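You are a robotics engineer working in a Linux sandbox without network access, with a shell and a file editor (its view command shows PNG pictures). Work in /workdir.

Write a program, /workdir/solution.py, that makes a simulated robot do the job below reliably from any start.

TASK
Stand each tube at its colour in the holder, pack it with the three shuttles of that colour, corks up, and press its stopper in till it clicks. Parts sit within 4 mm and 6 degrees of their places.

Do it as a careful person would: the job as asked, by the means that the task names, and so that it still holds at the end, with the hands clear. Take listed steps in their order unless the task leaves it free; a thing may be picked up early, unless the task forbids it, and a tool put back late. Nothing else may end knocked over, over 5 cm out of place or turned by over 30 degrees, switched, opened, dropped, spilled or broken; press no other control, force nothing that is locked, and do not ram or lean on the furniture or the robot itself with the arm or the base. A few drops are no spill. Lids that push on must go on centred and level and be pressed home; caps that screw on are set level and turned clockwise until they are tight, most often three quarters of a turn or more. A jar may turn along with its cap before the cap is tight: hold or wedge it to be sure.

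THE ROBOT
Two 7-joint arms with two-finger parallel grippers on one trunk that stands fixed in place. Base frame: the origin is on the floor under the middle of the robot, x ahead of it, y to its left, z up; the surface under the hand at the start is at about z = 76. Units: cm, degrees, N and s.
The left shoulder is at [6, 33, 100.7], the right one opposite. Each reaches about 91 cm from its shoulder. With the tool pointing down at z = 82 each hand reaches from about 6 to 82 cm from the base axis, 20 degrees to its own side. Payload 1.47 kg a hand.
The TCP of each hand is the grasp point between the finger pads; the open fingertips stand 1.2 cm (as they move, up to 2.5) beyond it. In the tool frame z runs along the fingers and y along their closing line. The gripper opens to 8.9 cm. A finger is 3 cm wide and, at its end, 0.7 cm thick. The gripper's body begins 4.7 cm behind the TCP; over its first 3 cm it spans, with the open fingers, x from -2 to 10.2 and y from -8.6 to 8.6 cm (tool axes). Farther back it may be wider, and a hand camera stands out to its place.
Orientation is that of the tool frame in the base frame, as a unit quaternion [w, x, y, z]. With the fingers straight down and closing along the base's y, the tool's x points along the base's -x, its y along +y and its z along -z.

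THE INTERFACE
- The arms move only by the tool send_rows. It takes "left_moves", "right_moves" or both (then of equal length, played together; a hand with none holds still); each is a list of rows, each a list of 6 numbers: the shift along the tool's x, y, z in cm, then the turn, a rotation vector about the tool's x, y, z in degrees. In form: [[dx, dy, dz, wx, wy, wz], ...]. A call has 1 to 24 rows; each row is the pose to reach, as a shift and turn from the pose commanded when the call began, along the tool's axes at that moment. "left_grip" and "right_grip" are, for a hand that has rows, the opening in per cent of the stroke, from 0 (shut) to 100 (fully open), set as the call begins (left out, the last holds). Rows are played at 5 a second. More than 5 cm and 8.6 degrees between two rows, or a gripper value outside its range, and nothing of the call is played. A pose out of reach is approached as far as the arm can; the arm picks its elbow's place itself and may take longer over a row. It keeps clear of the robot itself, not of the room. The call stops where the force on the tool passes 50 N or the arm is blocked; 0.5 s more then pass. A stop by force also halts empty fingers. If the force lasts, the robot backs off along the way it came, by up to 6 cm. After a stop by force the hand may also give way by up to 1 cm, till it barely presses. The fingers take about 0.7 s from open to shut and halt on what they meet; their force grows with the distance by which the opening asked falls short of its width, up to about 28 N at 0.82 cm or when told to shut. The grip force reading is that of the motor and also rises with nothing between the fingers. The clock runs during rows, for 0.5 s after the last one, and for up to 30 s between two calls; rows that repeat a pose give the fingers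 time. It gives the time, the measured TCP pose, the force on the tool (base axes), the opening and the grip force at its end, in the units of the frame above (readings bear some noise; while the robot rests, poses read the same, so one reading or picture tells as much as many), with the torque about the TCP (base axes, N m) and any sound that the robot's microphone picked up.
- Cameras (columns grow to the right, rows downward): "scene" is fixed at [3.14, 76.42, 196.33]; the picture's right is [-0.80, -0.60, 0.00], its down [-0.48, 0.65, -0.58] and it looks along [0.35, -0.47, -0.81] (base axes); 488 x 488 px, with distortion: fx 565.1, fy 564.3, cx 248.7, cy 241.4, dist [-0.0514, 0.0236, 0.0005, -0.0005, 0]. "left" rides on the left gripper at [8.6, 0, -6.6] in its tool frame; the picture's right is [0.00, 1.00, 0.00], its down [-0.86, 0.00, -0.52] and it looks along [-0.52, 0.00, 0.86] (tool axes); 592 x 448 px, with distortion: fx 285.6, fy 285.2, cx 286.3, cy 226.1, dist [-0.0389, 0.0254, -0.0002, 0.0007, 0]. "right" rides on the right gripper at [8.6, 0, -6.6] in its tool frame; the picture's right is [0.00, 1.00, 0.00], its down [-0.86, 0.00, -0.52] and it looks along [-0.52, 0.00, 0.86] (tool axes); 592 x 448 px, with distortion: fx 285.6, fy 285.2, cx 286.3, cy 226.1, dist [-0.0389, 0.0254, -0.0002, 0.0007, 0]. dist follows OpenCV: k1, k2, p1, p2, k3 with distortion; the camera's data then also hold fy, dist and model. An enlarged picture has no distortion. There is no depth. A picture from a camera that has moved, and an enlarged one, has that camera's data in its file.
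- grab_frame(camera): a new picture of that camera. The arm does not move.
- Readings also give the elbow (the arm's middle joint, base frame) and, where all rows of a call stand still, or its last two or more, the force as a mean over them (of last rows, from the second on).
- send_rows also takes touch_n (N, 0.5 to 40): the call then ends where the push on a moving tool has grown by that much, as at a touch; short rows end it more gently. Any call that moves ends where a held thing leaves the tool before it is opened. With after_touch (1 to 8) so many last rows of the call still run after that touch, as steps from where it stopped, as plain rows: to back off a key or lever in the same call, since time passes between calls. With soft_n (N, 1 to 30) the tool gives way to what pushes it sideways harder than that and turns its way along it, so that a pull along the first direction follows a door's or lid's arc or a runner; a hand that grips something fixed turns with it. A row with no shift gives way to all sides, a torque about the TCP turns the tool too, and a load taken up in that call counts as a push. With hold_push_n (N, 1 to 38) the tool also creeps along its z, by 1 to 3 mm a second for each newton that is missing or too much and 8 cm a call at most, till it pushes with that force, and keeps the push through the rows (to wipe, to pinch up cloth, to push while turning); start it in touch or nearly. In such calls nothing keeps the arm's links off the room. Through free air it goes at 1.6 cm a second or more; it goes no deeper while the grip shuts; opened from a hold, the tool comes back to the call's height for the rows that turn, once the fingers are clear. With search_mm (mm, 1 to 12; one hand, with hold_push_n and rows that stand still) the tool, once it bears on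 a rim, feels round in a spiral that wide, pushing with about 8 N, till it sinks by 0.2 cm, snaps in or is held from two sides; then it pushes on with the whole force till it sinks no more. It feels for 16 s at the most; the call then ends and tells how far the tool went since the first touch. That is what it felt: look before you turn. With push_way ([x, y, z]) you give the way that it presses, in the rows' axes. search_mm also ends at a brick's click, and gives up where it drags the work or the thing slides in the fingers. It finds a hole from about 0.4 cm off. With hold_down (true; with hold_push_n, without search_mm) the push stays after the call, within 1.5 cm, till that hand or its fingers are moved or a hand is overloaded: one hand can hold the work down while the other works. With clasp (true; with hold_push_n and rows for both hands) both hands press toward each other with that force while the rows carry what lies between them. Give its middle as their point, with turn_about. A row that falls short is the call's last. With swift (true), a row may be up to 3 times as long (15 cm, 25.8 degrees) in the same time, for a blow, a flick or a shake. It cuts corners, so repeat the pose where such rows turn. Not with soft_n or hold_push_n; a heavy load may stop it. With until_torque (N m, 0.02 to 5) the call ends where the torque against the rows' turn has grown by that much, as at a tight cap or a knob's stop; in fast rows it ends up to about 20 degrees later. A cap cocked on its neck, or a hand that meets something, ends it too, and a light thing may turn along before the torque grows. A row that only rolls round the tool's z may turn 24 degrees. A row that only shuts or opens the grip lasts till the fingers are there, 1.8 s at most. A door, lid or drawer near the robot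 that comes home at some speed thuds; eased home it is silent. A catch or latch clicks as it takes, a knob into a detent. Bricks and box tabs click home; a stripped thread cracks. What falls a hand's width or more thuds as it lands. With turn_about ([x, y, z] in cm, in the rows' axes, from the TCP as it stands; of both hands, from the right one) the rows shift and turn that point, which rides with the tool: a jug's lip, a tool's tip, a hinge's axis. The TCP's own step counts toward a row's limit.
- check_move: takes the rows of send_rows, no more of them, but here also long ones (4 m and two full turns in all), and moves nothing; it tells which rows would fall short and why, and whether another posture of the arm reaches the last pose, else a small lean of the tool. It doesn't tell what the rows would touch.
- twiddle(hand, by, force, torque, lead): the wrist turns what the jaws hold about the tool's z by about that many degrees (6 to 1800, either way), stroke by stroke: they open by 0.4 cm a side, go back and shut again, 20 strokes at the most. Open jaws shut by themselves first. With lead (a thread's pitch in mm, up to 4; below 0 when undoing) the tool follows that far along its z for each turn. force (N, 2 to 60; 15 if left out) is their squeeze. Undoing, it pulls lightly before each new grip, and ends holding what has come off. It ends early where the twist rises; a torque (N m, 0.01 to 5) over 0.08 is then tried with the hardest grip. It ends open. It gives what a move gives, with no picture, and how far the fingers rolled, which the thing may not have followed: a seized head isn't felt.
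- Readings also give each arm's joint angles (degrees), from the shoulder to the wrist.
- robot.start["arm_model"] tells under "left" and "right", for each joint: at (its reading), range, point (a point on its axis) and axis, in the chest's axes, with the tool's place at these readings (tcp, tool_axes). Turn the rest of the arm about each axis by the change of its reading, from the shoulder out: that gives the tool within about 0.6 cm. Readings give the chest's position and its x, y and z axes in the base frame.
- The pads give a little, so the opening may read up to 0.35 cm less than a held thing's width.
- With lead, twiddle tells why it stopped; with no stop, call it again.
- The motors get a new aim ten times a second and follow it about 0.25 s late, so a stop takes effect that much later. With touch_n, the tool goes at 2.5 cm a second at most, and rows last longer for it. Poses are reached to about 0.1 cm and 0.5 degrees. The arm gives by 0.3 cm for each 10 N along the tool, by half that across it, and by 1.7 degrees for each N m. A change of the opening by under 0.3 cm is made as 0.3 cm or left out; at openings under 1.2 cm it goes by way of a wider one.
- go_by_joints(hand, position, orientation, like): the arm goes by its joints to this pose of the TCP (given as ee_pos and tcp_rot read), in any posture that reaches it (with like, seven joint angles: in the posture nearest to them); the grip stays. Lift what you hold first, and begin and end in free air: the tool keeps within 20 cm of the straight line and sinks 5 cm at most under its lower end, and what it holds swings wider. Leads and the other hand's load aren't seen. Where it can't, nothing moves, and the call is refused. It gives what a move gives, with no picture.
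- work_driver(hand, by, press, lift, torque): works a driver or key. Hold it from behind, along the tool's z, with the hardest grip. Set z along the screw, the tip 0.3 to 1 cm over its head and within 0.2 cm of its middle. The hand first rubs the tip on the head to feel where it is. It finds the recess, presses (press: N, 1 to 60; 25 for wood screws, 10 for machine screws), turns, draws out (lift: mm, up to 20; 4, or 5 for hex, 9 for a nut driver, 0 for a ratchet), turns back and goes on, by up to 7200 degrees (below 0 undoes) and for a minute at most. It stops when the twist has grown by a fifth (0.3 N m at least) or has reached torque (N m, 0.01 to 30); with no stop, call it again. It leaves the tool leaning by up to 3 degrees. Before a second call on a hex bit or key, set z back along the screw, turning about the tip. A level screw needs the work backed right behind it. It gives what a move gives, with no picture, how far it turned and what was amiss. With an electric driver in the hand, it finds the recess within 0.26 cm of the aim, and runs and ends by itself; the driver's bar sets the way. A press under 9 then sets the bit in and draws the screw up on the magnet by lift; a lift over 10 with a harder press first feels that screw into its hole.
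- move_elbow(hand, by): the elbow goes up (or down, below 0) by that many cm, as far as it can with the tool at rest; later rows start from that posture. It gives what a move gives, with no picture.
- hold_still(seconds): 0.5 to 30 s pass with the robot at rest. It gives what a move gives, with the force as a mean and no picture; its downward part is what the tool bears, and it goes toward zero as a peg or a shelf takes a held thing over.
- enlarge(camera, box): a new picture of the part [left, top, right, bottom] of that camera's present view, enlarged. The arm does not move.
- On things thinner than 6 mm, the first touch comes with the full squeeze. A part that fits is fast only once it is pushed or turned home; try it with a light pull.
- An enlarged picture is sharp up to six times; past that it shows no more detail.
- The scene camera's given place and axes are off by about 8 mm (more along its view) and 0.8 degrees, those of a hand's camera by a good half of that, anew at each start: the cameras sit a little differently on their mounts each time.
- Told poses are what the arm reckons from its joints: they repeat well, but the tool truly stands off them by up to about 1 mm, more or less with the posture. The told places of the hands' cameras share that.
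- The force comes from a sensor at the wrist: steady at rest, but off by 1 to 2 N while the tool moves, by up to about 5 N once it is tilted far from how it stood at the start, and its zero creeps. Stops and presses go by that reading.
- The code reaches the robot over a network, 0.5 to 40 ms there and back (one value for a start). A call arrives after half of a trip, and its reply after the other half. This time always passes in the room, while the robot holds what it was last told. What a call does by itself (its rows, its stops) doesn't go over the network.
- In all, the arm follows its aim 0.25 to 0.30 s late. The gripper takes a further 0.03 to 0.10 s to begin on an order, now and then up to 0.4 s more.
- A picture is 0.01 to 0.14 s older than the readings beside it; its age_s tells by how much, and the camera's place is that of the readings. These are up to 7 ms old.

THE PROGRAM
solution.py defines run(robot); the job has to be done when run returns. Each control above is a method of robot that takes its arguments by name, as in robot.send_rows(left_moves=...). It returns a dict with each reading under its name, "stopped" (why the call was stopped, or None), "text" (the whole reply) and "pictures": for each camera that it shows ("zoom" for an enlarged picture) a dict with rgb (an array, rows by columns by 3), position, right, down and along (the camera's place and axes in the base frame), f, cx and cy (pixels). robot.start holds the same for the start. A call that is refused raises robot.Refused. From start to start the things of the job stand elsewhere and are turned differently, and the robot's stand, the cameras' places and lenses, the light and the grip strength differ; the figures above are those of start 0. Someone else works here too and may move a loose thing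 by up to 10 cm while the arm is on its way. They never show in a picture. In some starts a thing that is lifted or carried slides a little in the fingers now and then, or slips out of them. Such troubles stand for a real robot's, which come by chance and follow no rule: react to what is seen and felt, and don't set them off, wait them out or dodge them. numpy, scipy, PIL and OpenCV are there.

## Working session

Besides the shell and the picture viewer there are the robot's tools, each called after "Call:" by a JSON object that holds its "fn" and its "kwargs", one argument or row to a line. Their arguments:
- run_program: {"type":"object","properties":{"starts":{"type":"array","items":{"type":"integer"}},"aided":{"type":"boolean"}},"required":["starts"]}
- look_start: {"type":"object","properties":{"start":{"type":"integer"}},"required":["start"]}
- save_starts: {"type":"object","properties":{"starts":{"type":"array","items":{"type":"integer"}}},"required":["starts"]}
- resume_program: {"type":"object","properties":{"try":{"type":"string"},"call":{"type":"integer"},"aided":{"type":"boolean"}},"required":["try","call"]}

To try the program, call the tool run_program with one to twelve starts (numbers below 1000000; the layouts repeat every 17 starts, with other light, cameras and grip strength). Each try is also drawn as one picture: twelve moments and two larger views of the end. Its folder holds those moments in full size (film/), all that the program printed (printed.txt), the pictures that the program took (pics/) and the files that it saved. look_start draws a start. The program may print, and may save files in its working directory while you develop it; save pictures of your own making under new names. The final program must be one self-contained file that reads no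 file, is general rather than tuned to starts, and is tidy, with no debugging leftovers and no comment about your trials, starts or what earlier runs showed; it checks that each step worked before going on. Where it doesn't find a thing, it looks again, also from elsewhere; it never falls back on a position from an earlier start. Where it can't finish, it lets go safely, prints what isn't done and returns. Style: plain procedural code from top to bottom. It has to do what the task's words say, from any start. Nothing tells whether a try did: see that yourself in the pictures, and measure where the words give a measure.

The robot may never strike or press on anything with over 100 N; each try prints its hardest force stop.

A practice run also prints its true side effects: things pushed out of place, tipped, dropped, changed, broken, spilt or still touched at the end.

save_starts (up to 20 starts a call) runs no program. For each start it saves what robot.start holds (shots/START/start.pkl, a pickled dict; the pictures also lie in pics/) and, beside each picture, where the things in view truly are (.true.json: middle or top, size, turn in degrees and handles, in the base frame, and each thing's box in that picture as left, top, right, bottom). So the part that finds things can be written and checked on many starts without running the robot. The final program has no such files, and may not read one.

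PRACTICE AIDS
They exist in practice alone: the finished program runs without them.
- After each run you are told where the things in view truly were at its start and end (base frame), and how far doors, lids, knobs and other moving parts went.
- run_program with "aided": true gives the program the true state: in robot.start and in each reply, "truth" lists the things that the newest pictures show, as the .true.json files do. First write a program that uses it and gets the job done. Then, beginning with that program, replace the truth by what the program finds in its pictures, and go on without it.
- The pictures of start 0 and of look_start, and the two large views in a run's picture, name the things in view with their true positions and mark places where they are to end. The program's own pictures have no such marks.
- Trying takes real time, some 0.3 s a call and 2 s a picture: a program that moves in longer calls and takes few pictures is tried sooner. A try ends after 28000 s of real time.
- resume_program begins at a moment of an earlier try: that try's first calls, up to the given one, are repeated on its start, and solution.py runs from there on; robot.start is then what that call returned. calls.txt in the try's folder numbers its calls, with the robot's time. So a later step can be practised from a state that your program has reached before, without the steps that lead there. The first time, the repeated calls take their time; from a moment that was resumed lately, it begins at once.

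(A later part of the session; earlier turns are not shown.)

```bash
cd /workdir && ls && ls src dev runs && wc -l src/*.py && cat src/a_head.py src/b_vision.py
```

```text
__pycache__
dev
pics
runs
shots
solution.py
src
src_v1
src_v2
start0
view
dev:
base0.py
base1.py
build.sh
cal0.py
data.py
ex1.py
ex2.py
ex3.py
ex4.py
ex5.py
geo.py
iksim.py
kin.py
lib.py
m0.pkl
m1.pkl
m10.pkl
m11.pkl
m13.pkl
m15.pkl
m2.pkl
m4.pkl
m5.pkl
m6.pkl
m7.pkl
m9.pkl
mock.py
mont.py
o.sh
rl.py
sumr.py
t1.py
t10.py
t11.py
t12.py
t13.py
t14.py
t15.py
t16.py
t17.py
t18.py
t19.py
t2.py
t20.py
t21.py
t22.py
t23.py
t24.py
t25.py
t26.py
t27.py
t28.py
t29.py
t3.py
t30.py
t31.py
t4.py
t5.py
t6.py
t7.py
t8.py
t9.py
x27.pkl
x3.pkl

runs:
002_start3
003_start9
004_start3
005_start3
006_start3
007_start0
007_start1
007_start2
007_start4
008_start0
008_start1
008_start10
008_start11
008_start13
008_start15
008_start2
008_start4
008_start5
008_start6
008_start7
008_start9
009_start0
009_start1
009_start2
009_start3
009_start4
009_start5
009_start6
009_start7
010_start0
011_start0
011_start3
011_start9
012_start1
013_start100
013_start101
013_start102
013_start103
013_start104
013_start105
013_start106
013_start107
013_start108
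013_start109
013_start110
013_start111
014_start111
015_start119
015_start120
015_start121
015_start122
015_start123
015_start124
015_start125
015_start126
015_start127
015_start128
015_start129
015_start130

src:
a_head.py
b_vision.py
c_find.py
d_motion.py
e_job.py
z_dev.py
   56 src/a_head.py
  285 src/b_vision.py
  174 src/c_find.py
  258 src/d_motion.py
  282 src/e_job.py
   54 src/z_dev.py
 1109 total
import cv2
import numpy as np
from scipy.ndimage import maximum_filter
from scipy.optimize import least_squares
from scipy.spatial.transform import Rotation

UP = np.array([0.0, 0.0, 1.0])
TABLE, BOARD, HOLDER_TOP = 76.0, 76.8, 79.6
COLOURS = ("red", "green", "blue")

# Each part is a solid of revolution. Heights run along its axis from its origin: the middle of the
# tube's mouth, of the cork's dome, of the stopper's top face, of the socket's mouth. An outline is
# made of rings (height, radius, weight), walls (two heights and radii) and a dome (radius).
TUBE = [(-15.2, 3.5), (0, 3.5)]
SHUTTLE = [(-7.25, 3.02), (-1.0, 1.2), (-0.95, 1.26), (0.05, 1.26), (0.5, 1.16), (0.9, 0.89), (1.27, 0)]
STOPPER = [(-0.2, 3.5), (0, 3.5), (0.01, 1.18), (1.35, 1.18)]
SHAPES = {
    "rim": dict(profile=[(0, 3.5)], rings=[(0, 3.5, 1.0), (0, 3.2, 1.0)], walls=[], dome=0),
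    "barrel": dict(profile=TUBE, rings=[(-15.2, 3.5, 0.7)], walls=[(-15.0, 3.5, -0.6, 3.5)], dome=0),
    "cork": dict(profile=SHUTTLE, rings=[(0, 1.27, 0.5)], walls=[], dome=1.27),
    "skirt": dict(profile=SHUTTLE, walls=[(-6.6, 2.94, -3.0, 1.89)], dome=0,
                  rings=[(-7.25, 3.02, 1.0), (-3.03, 1.79, 0.4), (-2.65, 1.68, 0.25), (-2.05, 1.51, 0.25)]),
    "stopper": dict(profile=STOPPER, rings=[(0, 3.5, 1.0), (1.33, 1.17, 0.7), (0.02, 1.18, 0.3)],
                    walls=[(0.2, 1.18, 1.2, 1.18)], dome=0),
    "socket": dict(profile=[(0, 0)], rings=[(-0.1, 3.62, 1.0)], walls=[], dome=0),
}
PIECES = {"tube": ("rim", "barrel"), "shuttle": ("cork", "skirt"), "stopper": ("stopper", "stopper")}
for whole in ("tube", "shuttle"):
    top, rest = (SHAPES[piece] for piece in PIECES[whole])
    SHAPES[whole] = dict(rest, rings=top["rings"] + rest["rings"], dome=top["dome"])
FOOT = {"tube": 15.2, "shuttle": 7.4, "stopper": 1.0}
MARKS = {"tube": (3.5, 3.2), "rim": (3.5, 3.2), "shuttle": (1.3,), "stopper": (3.5,), "socket": (3.65,)}
SURE = {"tube": 0.45, "shuttle": 0.33, "stopper": 0.38, "socket": 0.52}
RIM = HOLDER_TOP - 2.4 + FOOT["tube"]
SEATED = {"tube": RIM, "shuttle": RIM + 0.8, "stopper": RIM + 0.2}
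LEVELS = {kind: [TABLE + foot, BOARD + foot] for kind, foot in FOOT.items()}
LEVELS.update(socket=[HOLDER_TOP], tube=LEVELS["tube"] + [RIM], stopper=LEVELS["stopper"] + [RIM + 0.2])
CORKS = [RIM - 14.8 + FOOT["shuttle"] + 2.5 * layer for layer in range(3)]

SHOULDER = {"left": np.array([6, 33, 100.7]), "right": np.array([6, -33, 100.7])}
SIDE = {"left": 1, "right": -1}
SURVEY = [(42, 40, 110, 0, 20), (58, 44, 110, 30, 35), (64, 26, 110, -5, 30), (60, 4, 108, -20, 40),
          (48, 14, 110, -40, 25)]
POSTURE = [-10, -30, 0, 135, 0, 55, 0]
CLEAR = 96.0

# How each part is taken: the hand's usual pitch, the openings (%) before and in the grip, and its width.
GRIPS = {
    "tube": dict(pitch=20, wide=95, shut=74, width=6.9),
    "shuttle": dict(pitch=33, wide=50, shut=24, width=2.5),
    "stopper": dict(pitch=25, wide=48, shut=0, width=2.4),
}


class Setback(Exception):
    """A step didn't come out as it should."""


# ---------------------------------------------------------------- cameras

def unit(v):
    return v / np.maximum(np.linalg.norm(v, axis=-1, keepdims=True), 1e-9)


def camera(picture, mount):
    """The camera that took a picture, with the mount's error (shift, turn) taken out."""
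    u, _, vt = np.linalg.svd(np.column_stack([picture["right"], picture["down"], picture["along"]]))
    axes = u @ vt
    return dict(
        at=np.array(picture["position"]) + axes @ mount[:3],
        axes=axes @ Rotation.from_rotvec(mount[3:]).as_matrix(),
        focal=np.array([picture["f"], picture.get("fy", picture["f"])], float),
        middle=np.array([picture["cx"], picture["cy"]], float),
        dist=np.array(picture.get("dist", np.zeros(5)), float),
        rgb=picture["rgb"])


def project(view, points):
    q = (points - view["at"]) @ view["axes"]
    depth = np.maximum(q[..., 2], 1e-3)
    x, y = np.clip(q[..., 0] / depth, -3, 3), np.clip(q[..., 1] / depth, -3, 3)
    k1, k2, p1, p2, k3 = view["dist"]
    r = x * x + y * y
    near = np.minimum(r, 2.5)
    gain = 1 + near * (k1 + near * (k2 + near * k3))
    u = x * gain + 2 * p1 * x * y + p2 * (r + 2 * x * x)
    v = y * gain + 2 * p2 * x * y + p1 * (r + 2 * y * y)
    return np.stack([u, v], -1) * view["focal"] + view["middle"]


def sample(image, pixels):
    """The image's values at these pixels; zero outside it."""
    flat = pixels.reshape(-1, 2).astype(np.float32)
    padded = np.pad(flat, ((0, -len(flat) % 256), (0, 0))).reshape(-1, 256, 2)
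    values = cv2.remap(image, padded, None, cv2.INTER_LINEAR)
    return values.reshape(padded.shape[0] * 256, -1)[:len(flat)].reshape(pixels.shape[:-1] + image.shape[2:])


def slopes(rgb, blur):
    smooth = cv2.GaussianBlur(rgb.astype(np.float32), (0, 0), blur)
    return cv2.Scharr(smooth, cv2.CV_32F, 1, 0, scale=1 / 32), cv2.Scharr(smooth, cv2.CV_32F, 0, 1, scale=1 / 32)


def edge_field(rgb, blur):
    """Per pixel: the edge's energy along twice its direction (two values), and in all. It is measured
    against the grain and against gradual shading."""
    gx, gy = slopes(rgb, blur)
    xx, yy, xy = (gx * gx).sum(2), (gy * gy).sum(2), (gx * gy).sum(2)
    grain = (0.035 * cv2.GaussianBlur(rgb.astype(np.float32).mean(2), (0, 0), 4) + 1.2) ** 2 / blur ** 2
    shading = 2 * np.square(slopes(rgb, 6 * blur)).sum((0, 3))
    return np.dstack([xx - yy, 2 * xy, xx + yy]) / (grain + shading)[..., None]


def finger_reach(opening):
    return 1.2 + np.sqrt(5.5 ** 2 - (opening / 2 - 0.9) ** 2) - 4.2


def finger_boxes(opening):
    """The fingers and their links as boxes (low corner, high corner) in the tool frame."""
    tip, face = finger_reach(opening), opening / 2
    boxes = [((-1.5, face, tip - 3.8), (1.5, face + 0.7, tip)),
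             ((-0.8, face, tip - 5.0), (0.8, face + 1.4, tip - 1.2)),
             ((-1.5, face, tip - 6.0), (1.5, face + 2.2, tip - 3.8)),
             ((-1.0, face, -6.0), (1.0, face + 4.6, tip - 5.0))]
    return boxes + [((a[0], -b[1], a[2]), (b[0], -a[1], b[2])) for a, b in boxes]


def box_points(low, high, pitch):
    steps = [np.linspace(a, b, int(np.ceil((b - a) / pitch)) + 1) for a, b in zip(low, high)]
    return np.stack(np.meshgrid(*steps), -1).reshape(-1, 3)


def make_view(picture, mount, tcp, frame, opening):
    """A camera with its edge fields and, per pixel, how far it sees before the hand is in the way."""
    view = dict(camera(picture, mount), tcp=tcp, frame=frame)
    sees = np.full(view["rgb"].shape[:2], 200, np.float32)
    slices = []
    for low, high in finger_boxes(opening) + [((-2, -5, -5.5), (3, 5, -4.5))]:
        for z in np.linspace(low[2], high[2], 7)[:-1]:
            points = tcp + box_points((*low[:2], z), (*high[:2], z + (high[2] - low[2]) / 6), 1.5) @ frame.T
            slices.append((np.linalg.norm(points - view["at"], axis=1).min(), project(view, points)))
    for distance, pixels in sorted(slices, key=lambda piece: -piece[0]):
        cv2.fillConvexPoly(sees, cv2.convexHull(np.round(pixels).astype(np.int32)), float(distance + 0.4))
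    margin = 2 * int(view["focal"][0] / 110) + 1
    view["sees"] = cv2.erode(sees, np.ones((margin, margin)), borderValue=0)
    view["edges"] = edge_field(view["rgb"], 1.0)
    blurred = edge_field(view["rgb"], view["focal"][0] / 150)
    for name, field in (("fine", view["edges"]), ("coarse", blurred)):
        view[name] = field[..., :2] / (field[..., 2:] + 1)
    return view


def in_sight(view, points, pixels):
    return sample(view["sees"], pixels) > np.linalg.norm(points - view["at"], axis=-1)


def calibrate(pictures):
    """The mount's error that makes the table's pattern agree between these pictures, or None."""
    sift, spots = cv2.SIFT_create(1500, contrastThreshold=0.02), []
    for picture in pictures:
        view = camera(picture, np.zeros(6))
        keys, marks = sift.detectAndCompute(cv2.cvtColor(view["rgb"], cv2.COLOR_RGB2GRAY), None)
        if len(keys) < 20:
            continue
        (fx, fy), (cx, cy) = view["focal"], view["middle"]
        pixels = np.array([key.pt for key in keys]).reshape(-1, 1, 2) - 0.25
        flat = cv2.undistortPoints(pixels, np.array([[fx, 0, cx], [0, fy, cy], [0, 0, 1]]), view["dist"])
        spots.append((picture, np.c_[flat[:, 0], np.ones(len(keys))], marks))

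    def on_table(picture, rays, mount):
        view = camera(picture, mount)
        rays = rays @ view["axes"].T
        return view["at"][:2] + rays[:, :2] * (TABLE - view["at"][2]) / rays[:, 2:]

    pairs = []
    for i, (first, rays_a, marks_a) in enumerate(spots):
        for second, rays_b, marks_b in spots[:i]:
            matches = cv2.BFMatcher().knnMatch(marks_a, marks_b, k=2)
            matches = [m for m, rival in matches if m.distance < 0.75 * rival.distance]
            a, b = rays_a[[m.queryIdx for m in matches]], rays_b[[m.trainIdx for m in matches]]
            gap = on_table(first, a, np.zeros(6)) - on_table(second, b, np.zeros(6))
            close = np.linalg.norm(gap, axis=1) < 2.5
            if close.sum() >= 20:
                flat = cv2.findHomography(a[close, :2], b[close, :2], cv2.RANSAC, 0.0035)[1][:, 0] > 0
                pairs.append((first, a[close][flat], second, b[close][flat]))
    if len(pairs) < 4:
        return None

    def gaps(mount):
        parts = [on_table(p, a, mount) - on_table(q, b, mount) for p, a, q, b in pairs]
        return np.concatenate(parts).ravel() * 38 / (38 - mount[2])

    return least_squares(gaps, np.zeros(6), loss="soft_l1", f_scale=0.05).x


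# ---------------------------------------------------------------- outlines

def outline(kind, view, places, axes, density=1.0):
    """For each pose: points on the part's outline, their tangents and weights (zero where hidden)."""
    shape = SHAPES[kind]
    rise = ((view["at"] - places) * axes).sum(1, keepdims=True)
    out = view["at"] - places - rise * axes + 1e-4
    off = np.linalg.norm(out, axis=1, keepdims=True)
    local = np.stack([out / off, np.cross(axes, out / off), axes], 1)
    pieces = []

    def add(point, tangent, weight):
        columns = np.broadcast_arrays(*point, *tangent, weight, off)
        pieces.append(np.stack(columns[:7], -1))

    for height, radius, weight in shape["rings"]:
        t = np.linspace(0, 2 * np.pi, int(density * (20 + 8 * radius)), endpoint=False)
        add((radius * np.cos(t), radius * np.sin(t), height), (-np.sin(t), np.cos(t), 0), weight)
    for h1, r1, h2, r2 in shape["walls"]:
        slope = (r2 - r1) / (h2 - h1)
        cos = (r1 + slope * (rise - h1)) / off
        height = np.linspace(h1, h2, int(density * min(2 + 2 * (h2 - h1), 14)))
        radius = r1 + slope * (height - h1)
        for side in (-1, 1):
            sin = side * np.sqrt(np.maximum(1 - cos ** 2, 0))
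            add((radius * cos, radius * sin, height), (slope * cos, slope * sin, 1),
                np.clip(2 - 2 * abs(cos), 0, 1))
    if shape["dome"]:
        far = np.hypot(off, rise)
        lift, wide = shape["dome"] ** 2 / far, shape["dome"] * np.sqrt(1 - (shape["dome"] / far) ** 2)
        vx, vz = off / far, rise / far
        t = np.linspace(0, 2 * np.pi, int(density * 40), endpoint=False)
        height = lift * vz + wide * vx * np.cos(t)
        add((lift * vx - wide * vz * np.cos(t), wide * np.sin(t), height),
            (vz * np.sin(t), np.cos(t), -vx * np.sin(t)), 1.0 * (height > -0.05))
    points, tangents, weights = np.split(np.concatenate(pieces, 1), [3, 6], -1)
    sight = unit(np.stack([off, 0 * off, rise], -1) - points)
    path = points[:, :, None] + sight[:, :, None] * np.array([0.15, 0.4, 1, 2, 4, 6, 7, 8, 12])[:, None]
    solid = np.interp(path[..., 2], *np.transpose(shape["profile"]), left=0, right=0)
    hidden = (np.hypot(path[..., 0], path[..., 1]) < solid - 0.02).any(2)
    # What shows right beside the head's edge would only be taken for that edge.
    passing = points - sight * points[..., 2:] / np.maximum(sight[..., 2:], 0.1)
    beside = np.linalg.norm(passing, axis=-1) < np.interp(0, *np.transpose(shape["profile"])) + 0.25
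    length = np.linalg.norm(np.cross(unit(tangents), sight), axis=-1)
    weights = weights[..., 0] * length * ~(hidden | beside & (points[..., 2] < -0.5))
    return places[:, None] + points @ local, tangents @ local, weights


def across(view, points, tangents):
    """Pixels of outline points and twice the direction across the outline there, as (cos, sin)."""
    pixels = project(view, points)
    tx, ty = np.moveaxis(unit(project(view, points + 0.02 * tangents) - pixels), -1, 0)
    return pixels, np.stack([ty * ty - tx * tx, -2 * tx * ty], -1)


def tally(kind, views, places, axes, scale):
    """For each pose: how much of the outline follows edges in the pictures, and how much is in sight."""
    places, axes = np.broadcast_arrays(np.atleast_2d(places), np.atleast_2d(axes))
    density = 1.0 if scale == "fine" else 0.5
    total, seen = 0, 0
    for view in views:
        points, tangents, weights = outline(kind, view, places, axes, density)
        pixels, normal = across(view, points, tangents)
        weights = weights * in_sight(view, points, pixels) / density
        total = total + (weights * (sample(view[scale], pixels) * normal).sum(-1)).sum(1)
        seen = seen + weights.sum(1)
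    return total, seen


def agreement(kind, views, place, axis):
    """How well the pictures' edges follow the outline, from about 0 (chance) to 1."""
    total, seen = tally(kind, views, place, axis, "fine")
    return float(total[0] / (seen[0] + 8))


def evidence(kind, views, places, axes, scale="fine"):
    """For each pose: what speaks for it. An outline that is hidden counts neither for nor against."""
    total, seen = tally(kind, views, places, axes, scale)
    return total - 0.25 * seen


def refine(kind, views, place, axis, spread, reach=0.3, frame=np.eye(3)):
    """Fits a pose to the edges near its outline. Spread: how far it may be off along and about
    the frame's axes (three in cm, three in degrees)."""
    place, axis = np.array(place, float), np.array(axis, float)
    stiff = np.kron(np.eye(2), frame.T) / (np.array(spread) * np.repeat([1, np.pi / 180], 3))[:, None]
    moved, steps = np.zeros(6), np.linspace(-1, 1, 25)
    for width in np.geomspace(reach, 0.08, 6):
        rows, gaps, trust = [], [], []
        for view in views:
            points, tangents, weights = (v[0] for v in outline(kind, view, place[None], axis[None], 2))
            sight = points - view["at"]
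            pixel = np.linalg.norm(sight, axis=1) / view["focal"][0]
            normal = unit(np.cross(sight, tangents))
            span = np.maximum(1.5 * width, 2.5 * pixel)
            pixels = project(view, points[:, None] + (span[:, None] * steps)[..., None] * normal[:, None])
            energy = (sample(view["edges"], pixels)[..., :2] * across(view, points, tangents)[1][:, None]).sum(-1)
            before, here, after = energy[:, :-4], energy[:, 2:-2], energy[:, 4:]
            peak = (here >= energy[:, 1:-3]) & (here >= energy[:, 3:-1]) & (here > 0.1)
            merit = peak * np.sqrt(abs(here) / (abs(here) + 6)) * np.exp(-2 * steps[2:-2] ** 2)
            best = np.arange(len(points)), merit.argmax(1)
            bend = np.maximum(2 * here[best] - before[best] - after[best], 1e-6)
            gaps.append(span * (steps[2:-2][best[1]] + np.clip((after[best] - before[best]) / bend, -1, 1) / 12))
            rows.append(np.c_[normal, np.cross(points - place, normal)])
            strong = peak[best] * abs(here[best]) / (abs(here[best]) + 1)
            trust.append(weights * strong * in_sight(view, points, pixels[:, 12]) / (0.1 ** 2 + (2 * pixel) ** 2))
        rows, gaps, trust = map(np.concatenate, (rows, gaps, trust))
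        step = np.zeros(6)
        for _ in range(4):
            weight = trust / (1 + ((gaps - rows @ step) / (0.5 * width)) ** 2) ** 2
            step = np.linalg.solve((rows.T * weight) @ rows + stiff.T @ stiff,
                                   (rows.T * weight) @ gaps - stiff.T @ stiff @ moved)
        moved += step
        place, axis = place + step[:3], Rotation.from_rotvec(step[3:]).apply(axis)
    return place, axis


def ring_map(views, middle, half, radii, pitch=0.125):
    """Over a level square: how well the edges follow rings of these radii round each spot."""
    x, y = (m + np.arange(-h, h + pitch / 2, pitch) for m, h in zip(middle, np.broadcast_to(half, 2) + radii[0]))
    spots = np.stack(np.broadcast_arrays(x[None], y[:, None], middle[2]), -1)
    n = int(radii[0] / pitch) + 3
    kx, ky = np.meshgrid(*[np.arange(-n, n + 1) * pitch] * 2)
    r = np.hypot(kx, ky) + 1e-6
    ring = sum(np.exp(-0.5 * ((r - radius) / 0.09) ** 2) for radius in radii)
    ring /= ring.sum()
    total, seen = 0, 0
    for view in views:
        pixels = project(view, spots)
        free = np.float32(in_sight(view, spots, pixels) & (unit(view["at"] - spots)[..., 2] > 0.6))
        if free.any():
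            field = edge_field(sample(view["rgb"], pixels), 1.0)
            field = field[..., :2] * (free / (field[..., 2] + 1))[..., None]
            total = total + cv2.filter2D(field[..., 0], -1, ring * (kx * kx - ky * ky) / r ** 2)
            total = total + cv2.filter2D(field[..., 1], -1, ring * 2 * kx * ky / r ** 2)
            seen = seen + cv2.filter2D(free, -1, ring)
    score = np.zeros(spots.shape[:2]) + total / (seen + 0.5)
    edge = int(radii[0] / pitch)
    return spots[edge:-edge, edge:-edge], score[edge:-edge, edge:-edge]


def ring_peaks(views, middle, half, radii, count):
    spots, score = ring_map(views, middle, half, radii)
    peaks = (score == maximum_filter(score, 13)) & (score > 0.08)
    order = np.argsort(-score[peaks])[:count]
    return spots[peaks][order], score[peaks][order]
```

```bash
cd /workdir && cat src/c_find.py src/d_motion.py
```

```text
# ---------------------------------------------------------------- finding the parts

def square_to(axis):
    first = unit(np.cross(axis, [0.31, 0.95, 0.07]))
    return first, np.cross(axis, first)


def fan(axis, widest, step):
    """Directions up to so many degrees off an axis, about a step apart."""
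    first, second = square_to(axis)
    found = [np.array([axis], float)]
    for tilt in np.radians(np.arange(step, widest + 0.1, step)):
        t = np.linspace(0, 2 * np.pi, max(int(360 * np.sin(tilt) / step), 1), endpoint=False)[:, None]
        found.append(np.cos(tilt) * axis + np.sin(tilt) * (np.cos(t) * first + np.sin(t) * second))
    return np.concatenate(found)


def lean(axis, towards=UP):
    return np.degrees(np.arccos(np.clip(axis @ towards, -1, 1)))


def shares(views, place, axis, low, high):
    """Of a strip of a part's surface, given by its two edges (height, radius): the shares that
    look red, green, blue and pale."""
    first, second = square_to(axis)
    t = np.linspace(0, 2 * np.pi, 36, endpoint=False)[:, None]
    out = np.cos(t) * first + np.sin(t) * second
    strip = np.linspace(low, high, 5)
    points = place + strip[:, :1, None] * axis + strip[:, 1:, None] * out
    normals = unit((high[0] - low[0]) * out + (low[1] - high[1]) * axis)
    sums, seen = np.zeros(4), 1e-6
    for view in views:
        sight = view["at"] - points
        pixels = project(view, points)
        weight = np.maximum((unit(sight) * normals).sum(-1) - 0.15, 0) * in_sight(view, points, pixels)
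        weight = weight * view["focal"][0] / np.linalg.norm(sight, axis=-1)
        rgb = (sample(view["rgb"], pixels).astype(np.float32) + 2) / 257
        hue, vivid, bright = np.moveaxis(cv2.cvtColor(rgb, cv2.COLOR_RGB2HSV), -1, 0)
        looks = [((hue < 12) | (hue > 335)) & (vivid > 0.42), (abs(hue - 122) < 62) & (vivid > 0.2),
                 (abs(hue - 240) < 35) & (vivid > 0.28), (vivid < 0.35) & (bright > 0.15)]
        sums += (weight * looks).sum((1, 2))
        seen += weight.sum()
    return sums / seen


def surface_of(kind, views, place, axis):
    """The colour of a part at this pose, and how like such a part its surface looks (0.3 to 1)."""
    if kind == "tube":
        tint = shares(views, place, axis, (-5, 3.5), (-1, 3.5))
        surface = 1 - shares(views, place, axis, (0, 3.42), (0, 3.28))[:3].sum()
    elif kind == "shuttle":
        tint = shares(views, place, axis, (-0.75, 1.28), (-0.25, 1.28))
        surface = shares(views, place, axis, (0.7, 1.07), (1.2, 0.4))[3]
    elif kind == "stopper":
        tint = np.zeros(4)
        surface = shares(views, place, axis, (0, 3.2), (0, 1.0))[3]
    else:
        tint = shares(views, place, axis, (-2.4, 2.5), (-2.4, 0.5))
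        surface = 2 * tint[:3].max()
    second, first = np.sort(tint[:3])[1:]
    return COLOURS[tint[:3].argmax()] if first > max(0.15, 2 * second) else None, min(1.0, 0.3 + surface)


def judge(kind, views, place, axis):
    """A part at this pose, with its colour and a score from its outline and its surface together."""
    colour, likeness = surface_of(kind, views, place, axis)
    return dict(kind=kind, place=place, axis=axis, colour=colour, score=agreement(kind, views, place, axis) * likeness)


def best_fit(kind, views, places, axes, spread, frame=np.eye(3), tries=3):
    """Tries these poses, fits the few best that differ, and gives the fit that the edges bear out best."""
    places, axes = (v.reshape(-1, 3) for v in np.broadcast_arrays(places, axes))
    scores, fits = evidence(kind, views, places, axes, "coarse"), []
    for _ in range(min(tries, len(scores))):
        i = scores.argmax()
        fits.append(refine(kind, views, places[i], axes[i], spread, 0.15, frame))
        scores[np.linalg.norm(places - places[i], axis=1) + 7 * np.linalg.norm(axes - axes[i], axis=1) < 0.3] = -1e9
    return max(fits, key=lambda pose: evidence(kind, views, *pose)[0])


def fit_level(kind, views, spot, half):
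    """The best place of an upright part or a mouth whose height is known."""
    places = spot + box_points((-half, -half, 0), (half, half, 0), 0.08)
    return best_fit(kind, views, places, UP, (0.2, 0.2, 0.01, 0.05, 0.05, 1))[0]


def facing(views, spot, count=5):
    """The views that show a spot best."""
    patch = spot + box_points((-2, -2, 0), (2, 2, 0), 2)
    worth = [in_sight(view, patch, project(view, patch)).mean() * max(unit(view["at"] - spot)[2] - 0.5, 0)
             for view in views]
    return [views[i] for i in np.argsort(worth)[::-1][:count] if worth[i] > 0.03]


def fit_standing(kind, views, spot):
    """The best pose of a part near this spot. It may stand level, or lean on a board's edge."""
    sight = np.mean([(view["at"] - spot) / (view["at"] - spot)[2] for view in views], 0)
    levels = [height - spot[2] for height in LEVELS[kind] if abs(height - spot[2]) < 2]
    fits = [(fit_level(kind, views, spot + level * sight, 0.32), UP) for level in levels]
    margins = [0] * len(fits)
    if kind in ("shuttle", "stopper"):
        (head, body), step = PIECES[kind], 1.5 if kind == "shuttle" else 4
        for level in (-0.7, -0.2, 0.3):
            places = spot + level * sight + box_points((-0.3, -0.3, 0), (0.3, 0.3, 0), 0.1)
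            place = best_fit(head, views, places, UP, (0.2, 0.2, 0.15, 0.1, 0.1, 1), tries=1)[0]
            pose = best_fit(body, views, place, fan(UP, 24, step), (0.1, 0.1, 0.1, step, step, 1), tries=1)
            fits.append(refine(kind, views, *pose, (0.1, 0.1, 0.1, 1, 1, 1), 0.1))
            margins.append(2 * len(views) ** 0.5)
    best = np.argmax([evidence(kind, views, *pose)[0] - margin for pose, margin in zip(fits, margins)])
    return judge(kind, views, *fits[best])


def find_standing(kind, views, middle, half, count):
    """The standing parts of a kind in a level square, the surest first."""
    spots, scores = ring_peaks(views, middle, half, MARKS[kind], 5 * count)
    tries = [(score, spot, facing(views, spot)) for spot, score in zip(spots, scores)]
    tries.sort(key=lambda one: -one[0] * surface_of(kind, one[2], one[1], UP)[1])
    found = [fit_standing(kind, near, spot) for _, spot, near in tries[:count] if near]
    return distinct([part for part in found if part["score"] > SURE[kind]])


def distinct(parts):
    kept = []
    for part in sorted(parts, key=lambda part: -part["score"]):
        room = 2.0 if part["kind"] == "shuttle" else 5.0
        if all(np.linalg.norm(part["place"] - other["place"]) > room for other in kept):
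            kept.append(part)
    return kept


def blot_out(view, kind, place, axis):
    """The view without what this part covers."""
    first, second = square_to(axis)
    t = np.linspace(0, 2 * np.pi, 36)[:, None]
    points = [place + h * axis + (r + 0.1) * (np.cos(t) * first + np.sin(t) * second)
              for h, r in SHAPES[kind]["profile"]]
    sees = view["sees"].copy()
    cv2.fillConvexPoly(sees, cv2.convexHull(project(view, np.concatenate(points)).astype(np.int32)), 0)
    return dict(view, sees=sees)


def from_hand(view):
    """The view in the tool's frame."""
    return dict(view, at=view["frame"].T @ (view["at"] - view["tcp"]), axes=view["frame"].T @ view["axes"])


def fit_held(kind, views, held):
    """A part's pose in the tool frame, and its score. It may have slid or swung between the pads."""
    views, (place, axis), (head, body) = [from_hand(view) for view in views], held, PIECES[kind]
    own = np.column_stack([np.cross([0, 1, 0], axis), [0, 1, 0], axis])

    def likelier(piece, stayed, moved):
        gain = evidence(piece, views, *moved)[0] - evidence(piece, views, *stayed)[0]
        return moved if gain > 3 * len(views) ** 0.5 else stayed

    spread = (0.15, 0.15, 0.1, 0.1, 0.1, 1)
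    places = place + box_points((-0.75, -0.15, -0.9), (0.75, 0.15, 0.45), 0.15) @ own.T
    place, axis = likelier(head, refine(head, views, place, axis, spread, 0.2, own),
                           best_fit(head, views, places, axis, spread, own))
    spread = (0.01, 0.01, 0.01, 1, 1, 1)
    axes = fan(axis, *{"tube": (12, 0.5), "shuttle": (30, 1), "stopper": (21, 3)}[kind])
    axes = axes[abs(axes[:, 1]) < (0.27 if kind == "shuttle" else 0.02)]
    place, axis = likelier(body, refine(body, views, place, axis, spread, 0.15, own),
                           best_fit(body, views, place, axes, spread, own, 6))
    return (place, axis), min(agreement(head, views, place, axis), agreement(kind, views, place, axis))


def count_corks(views, mouth):
    """How many shuttles a tube holds, from how deep the top cork is; 0 if no cork shows."""
    places = [fit_level("cork", views, np.array([mouth[0], mouth[1], height]), 0.48) for height in CORKS]
    scores = [agreement("cork", views, place, UP) for place in places]
    return 1 + int(np.argmax(scores)) if max(scores) > 0.3 else 0


# ---------------------------------------------------------------- moving an arm

def hand_frame(heading, pitch):
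    """The tool's axes with the fingers pitched forward from straight down and the camera ahead."""
    return Rotation.from_euler("ZY", [heading, -pitch], degrees=True).as_matrix() * [1, -1, -1]


def bearing(arm, place):
    off = place - SHOULDER[arm["hand"]]
    return np.degrees(np.arctan2(off[1], off[0]))


def turn_onto(start, goal):
    """The least turn that takes one direction to another."""
    return Rotation.from_rotvec(unit(np.cross(start, goal)) * np.radians(lean(start, goal))).as_matrix()


def at_height(place, height):
    return np.array([place[0], place[1], height])


def reading(arm, name):
    return arm["reply"][arm["hand"] + "_" + name]


def measured(arm):
    frame = Rotation.from_quat(np.roll(reading(arm, "tcp_rot"), -1)).as_matrix()
    return np.array(reading(arm, "ee_pos"), float), frame


def wrist_of(arm, tcp, frame):
    """About where the wrist is, from the shoulder."""
    along = frame[:, 2]
    out = tcp - 24.7 * along - SHOULDER[arm["hand"]]
    return out - 7.6 * unit(out - (out @ along) * along)


def path_through(arm, poses, step, rest):
    """Poses a step apart on the straight ways through these, each of which is held for some rows."""
    path, (at, axes) = [], arm["aim"]
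    for place, frame in poses:
        twist = Rotation.from_matrix(axes.T @ frame).as_rotvec()
        count = int(np.ceil(max(np.linalg.norm(place - at) / step, np.linalg.norm(twist) / 0.14, 1)))
        for share in np.minimum(np.arange(1, count + rest + 1) / count, 1):
            path.append((at + share * (place - at), axes @ Rotation.from_rotvec(share * twist).as_matrix()))
        at, axes = place, frame
    return path


def play(arm, path, grip=None, **options):
    """Plays a path in one call. Tells whether it ended at a touch."""
    at, axes = arm["aim"]
    options[arm["hand"] + "_moves"] = [
        (axes.T @ (place - at)).tolist() + Rotation.from_matrix(axes.T @ frame).as_rotvec(degrees=True).tolist()
        for place, frame in path]
    if grip is not None:
        options[arm["hand"] + "_grip"] = grip
    arm["reply"] = arm["robot"].send_rows(**options)
    stopped, (place, frame) = arm["reply"]["stopped"], measured(arm)
    if stopped and "touch_n" in options and "row's line" in stopped:
        arm["aim"] = place, axes
        return True
    if stopped or np.linalg.norm(place - path[-1][0]) > 0.8 + 0.12 * np.linalg.norm(reading(arm, "contact_force")):
        arm["aim"] = place, frame
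        raise Setback(stopped or "the arm fell short of its aim")
    arm["aim"] = path[-1]
    return False


def move(arm, *poses, step=3.0, rest=1, **options):
    """A short move through these poses."""
    return play(arm, path_through(arm, poses, step, rest), **options)


def glide(arm, *poses, grip=None):
    """A long move through these poses, in legs. The elbow drifts sideways on the way, where it might
    meet a wall, so it is brought back up between them."""
    path = path_through(arm, poses, 4.5, 1)
    for leg in np.array_split(np.arange(len(path)), int(np.ceil(len(path) / 5))):
        play(arm, [path[i] for i in leg], grip)
        aside = unit(np.cross(UP, wrist_of(arm, *arm["aim"])))
        if abs((reading(arm, "elbow") - SHOULDER[arm["hand"]]) @ aside) > 3:
            arm["reply"] = arm["robot"].move_elbow(hand=arm["hand"], by=20)
            arm["aim"] = measured(arm)


def shift(arm, by, **options):
    return move(arm, (arm["aim"][0] + by, arm["aim"][1]), **options)


def squeeze(arm, grip):
    move(arm, arm["aim"], grip=grip, rest=3)


def travel(arm, place, frame, hang=3.5, grip=None):
    """Up, across and down to a pose, with what hangs so far under the TCP clear of the tubes. The
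    way across keeps to the near side of the table."""
    start, axes = arm["aim"]
    height = max(CLEAR + hang, place[2])
    poses = [(at_height(start, height), axes)] if start[2] < height - 1 else []
    if abs(place[1] - start[1]) > 12 and abs(place[0] - start[0]) > 4:
        near, far = sorted([start, place], key=lambda p: p[0])
        twist = Rotation.from_matrix(axes.T @ frame).as_rotvec() * (0.2 if far is start else 0.8)
        poses.append((np.array([near[0], far[1], height]), axes @ Rotation.from_rotvec(twist).as_matrix()))
    poses.append((at_height(place, height), frame))
    if place[2] < height:
        poses.append((place, frame))
    glide(arm, *poses, grip=grip)


def survey_pose(arm, station, aside=(0, 0)):
    x, y, z, heading, pitch = station
    side = SIDE[arm["hand"]]
    return np.array([x + aside[0], (y + aside[1]) * side, z], float), hand_frame(heading * side, pitch)


def unwind(arm, place, frame):
    """Goes by the joints to a pose, with the elbow up and the wrist unwound."""
    turn = np.roll(Rotation.from_matrix(frame).as_quat(), 1)
    arm["reply"] = arm["robot"].go_by_joints(hand=arm["hand"], position=place.tolist(), orientation=turn.tolist(),
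                                             like=POSTURE)
    arm["aim"] = measured(arm) if arm["reply"]["stopped"] else (place, frame)
    if arm["reply"]["stopped"]:
        raise Setback(arm["reply"]["stopped"])


def park(arm):
    """Goes to the arm's parking place. There it unwinds the joints if straight moves have wound them up."""
    place, frame = survey_pose(arm, SURVEY[0])
    travel(arm, place, frame)
    if max(abs(angle) for angle in reading(arm, "joint angles")[2::2]) > 25 or reading(arm, "joint angles")[5] < 0:
        unwind(arm, place, frame)


def unfold(robot, hand):
    """Brings an arm from its start to its parking place, with the camera ahead of the fingers."""
    arm = dict(robot=robot, hand=hand, reply=robot.start, mount=None, held=None)
    arm["aim"] = tcp, frame = measured(arm)
    lens = camera(robot.start["pictures"][hand], np.zeros(6))
    arm["lens"] = dict(lens, at=frame.T @ (lens["at"] - tcp), axes=frame.T @ lens["axes"])
    place, turned = survey_pose(arm, SURVEY[0])
    move(arm, (at_height(tcp, place[2]), frame), (place, frame), step=4.5, grip=100)
    unwind(arm, place, turned)
    return arm


def take_picture(arm, spots=None, room=0.0):
    """A picture with the tool's pose and opening; enlarged round these spots if there are any."""
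    if spots is None:
        picture = arm["robot"].grab_frame(camera=arm["hand"])["pictures"][arm["hand"]]
    else:
        tcp, frame = arm["aim"]
        points = np.concatenate([spot + box_points((-room, -room, 0), (room, room, 0), room) for spot in spots])
        pixels = project(arm["lens"], (points - tcp) @ frame)
        size = np.array(arm["lens"]["rgb"].shape[1::-1])
        half = np.minimum(max(np.ptp(pixels, axis=0).max() / 2 + 10, 80), size / 2).astype(int)
        middle = np.clip((pixels.min(0) + pixels.max(0)) / 2, half, size - half).astype(int)
        box = np.r_[middle - half, middle + half].tolist()
        picture = arm["robot"].enlarge(camera=arm["hand"], box=box)["pictures"]["zoom"]
    frame = camera(picture, np.zeros(6))["axes"] @ arm["lens"]["axes"].T
    return picture, picture["position"] - frame @ arm["lens"]["at"], frame, reading(arm, "opening")


def look(arm, *spots, room=4.5):
    picture, *tool = take_picture(arm, spots, room)
    return make_view(picture, arm["mount"], *tool)


# ---------------------------------------------------------------- choosing the hand's pose

def strain(arm, tcp, frame):
    """The cost of a pose: none well inside the arm's range and with the wrist bent, endless out of reach."""
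    along, out = frame[:, 2], wrist_of(arm, tcp, frame)
    far = np.linalg.norm(out)
    if not 22 < far < 63.3:
        return np.inf
    slope = np.arcsin(out[2] / far) - np.arccos((346 + far ** 2) / (70.2 * far)) - 0.22
    ahead = unit(out * [1, 1, 0])
    bend = np.hypot(max(along @ (np.sin(slope) * ahead - np.cos(slope) * UP), 0), along @ np.cross(UP, ahead))
    return 0.7 * max(far - 59, 0) + 8 * max(0.3 - bend, 0) + 0.1 * max(out[1] * SIDE[arm["hand"]], 0)


def hand_points(opening):
    boxes = finger_boxes(opening)
    boxes += [((-2, -5, -14), (3, 5, -4.5)), ((-5.3, -1.8, -11.7), (-2, 1.8, -8.2)),
              ((3, -2.5, -9.7), (10.8, 2.5, -6.5)), ((-4.5, -4.5, -30), (4.5, 4.5, -14))]
    return np.concatenate([box_points(low, high, 1.6) for low, high in boxes])


def obstacles(job, leave_out=None):
    """What stands on the table, as upright cylinders: x, y, radius, top."""
    found = [(*place[:2], 6.5, HOLDER_TOP) for place in job["sockets"].values()]
    for part in job["parts"]:
        if part is not leave_out:
            profile = np.array(SHAPES[part["kind"]]["profile"])
            for height in np.linspace(profile[0, 0], profile[-1, 0], 8):
                middle, radius = part["place"] + height * part["axis"], np.interp(height, *profile.T)
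                found.append((*middle[:2], radius, middle[2] + radius * np.hypot(*part["axis"][:2])))
    return np.array(found + [(0, 0, 0, 0)])


def clearance(points, cylinders):
    aside = np.hypot(points[:, :1] - cylinders[:, 0], points[:, 1:2] - cylinders[:, 1]) - cylinders[:, 2]
    return np.maximum(aside, points[:, 2:] - cylinders[:, 3]).min()


def grip_offset(kind, pitch):
    """Where the part's origin and axis lie in the tool frame when it is taken at this pitch."""
    frame = hand_frame(0, pitch)
    if kind == "tube":
        return frame.T @ [0, 0, 0.8], frame.T @ UP
    corner = np.array([-1.5 * np.sign(pitch), 0, 2.5])
    return corner + frame.T @ [0.3 * np.sign(pitch), 0, 0.95 if kind == "shuttle" else -0.25], frame.T @ UP


def hand_pose(held, place, axis, heading):
    """The tool's pose that has a held part at this place, with the fingers along this heading."""
    pitch = np.degrees(np.arctan2(held[1][0], -held[1][2]))
    frame = hand_frame(heading, pitch)
    frame = turn_onto(UP, axis) @ turn_onto(frame @ held[1], UP) @ frame
    return place - frame @ held[0], frame


def best_heading(job, arm, kind, held, place, axis, leave_out):
    """The heading at which the hand reaches a place with most room round it, and what it costs."""
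    hand = hand_points(GRIPS[kind]["wide"] * 0.089)
    cylinders = obstacles(job, leave_out)
    cylinders = cylinders[np.linalg.norm(cylinders[:, :2] - place[:2], axis=1) < 32]
    best = np.inf, None
    for swing in (0, 12, -12, 24, -24, 36, -36, 50, -50, 65, -65):
        heading, cost = bearing(arm, place) + swing, abs(swing) / 30
        tcp, frame = hand_pose(held, place, axis, heading)
        high = np.array([tcp[0], tcp[1], max(CLEAR + FOOT[kind] + 1, tcp[2] + 9)])
        cost += max(strain(arm, spot, frame) for spot in (tcp, high, high - 8 * unit(frame[:, 0] * [1, 1, 0])))
        if cost < best[0]:
            room = clearance(tcp + hand @ frame.T, cylinders) if len(cylinders) else np.inf
            if room > 0.1:
                best = min(best, (cost + 3 * max(1.2 - room, 0) ** 2, heading))
    return best


def plan_grip(job, part, goal, leave_out):
    """The arm, the part's pose in its hand and the headings for taking it and for putting it at the goal."""
    kind, plans = part["kind"], []
    for arm in job["arms"]:
        for change in (0, 5, -5, 10, -10, 15, 20, -15):
            held = grip_offset(kind, GRIPS[kind]["pitch"] + change)
            cost = abs(change) / 8 + max(-SIDE[arm["hand"]] * part["place"][1], 0) / 3
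            if all(cost < plan[0] for plan in plans):
                taking = best_heading(job, arm, kind, held, part["place"], part["axis"], part)
                putting = best_heading(job, arm, kind, held, goal, UP, leave_out)
                plans.append((cost + taking[0] + putting[0], arm, held, taking[1]))
    cost, *plan = min(plans, key=lambda plan: plan[0])
    if np.isinf(cost):
        raise Setback(f"no hand can take the {kind} to its place")
    return plan
```

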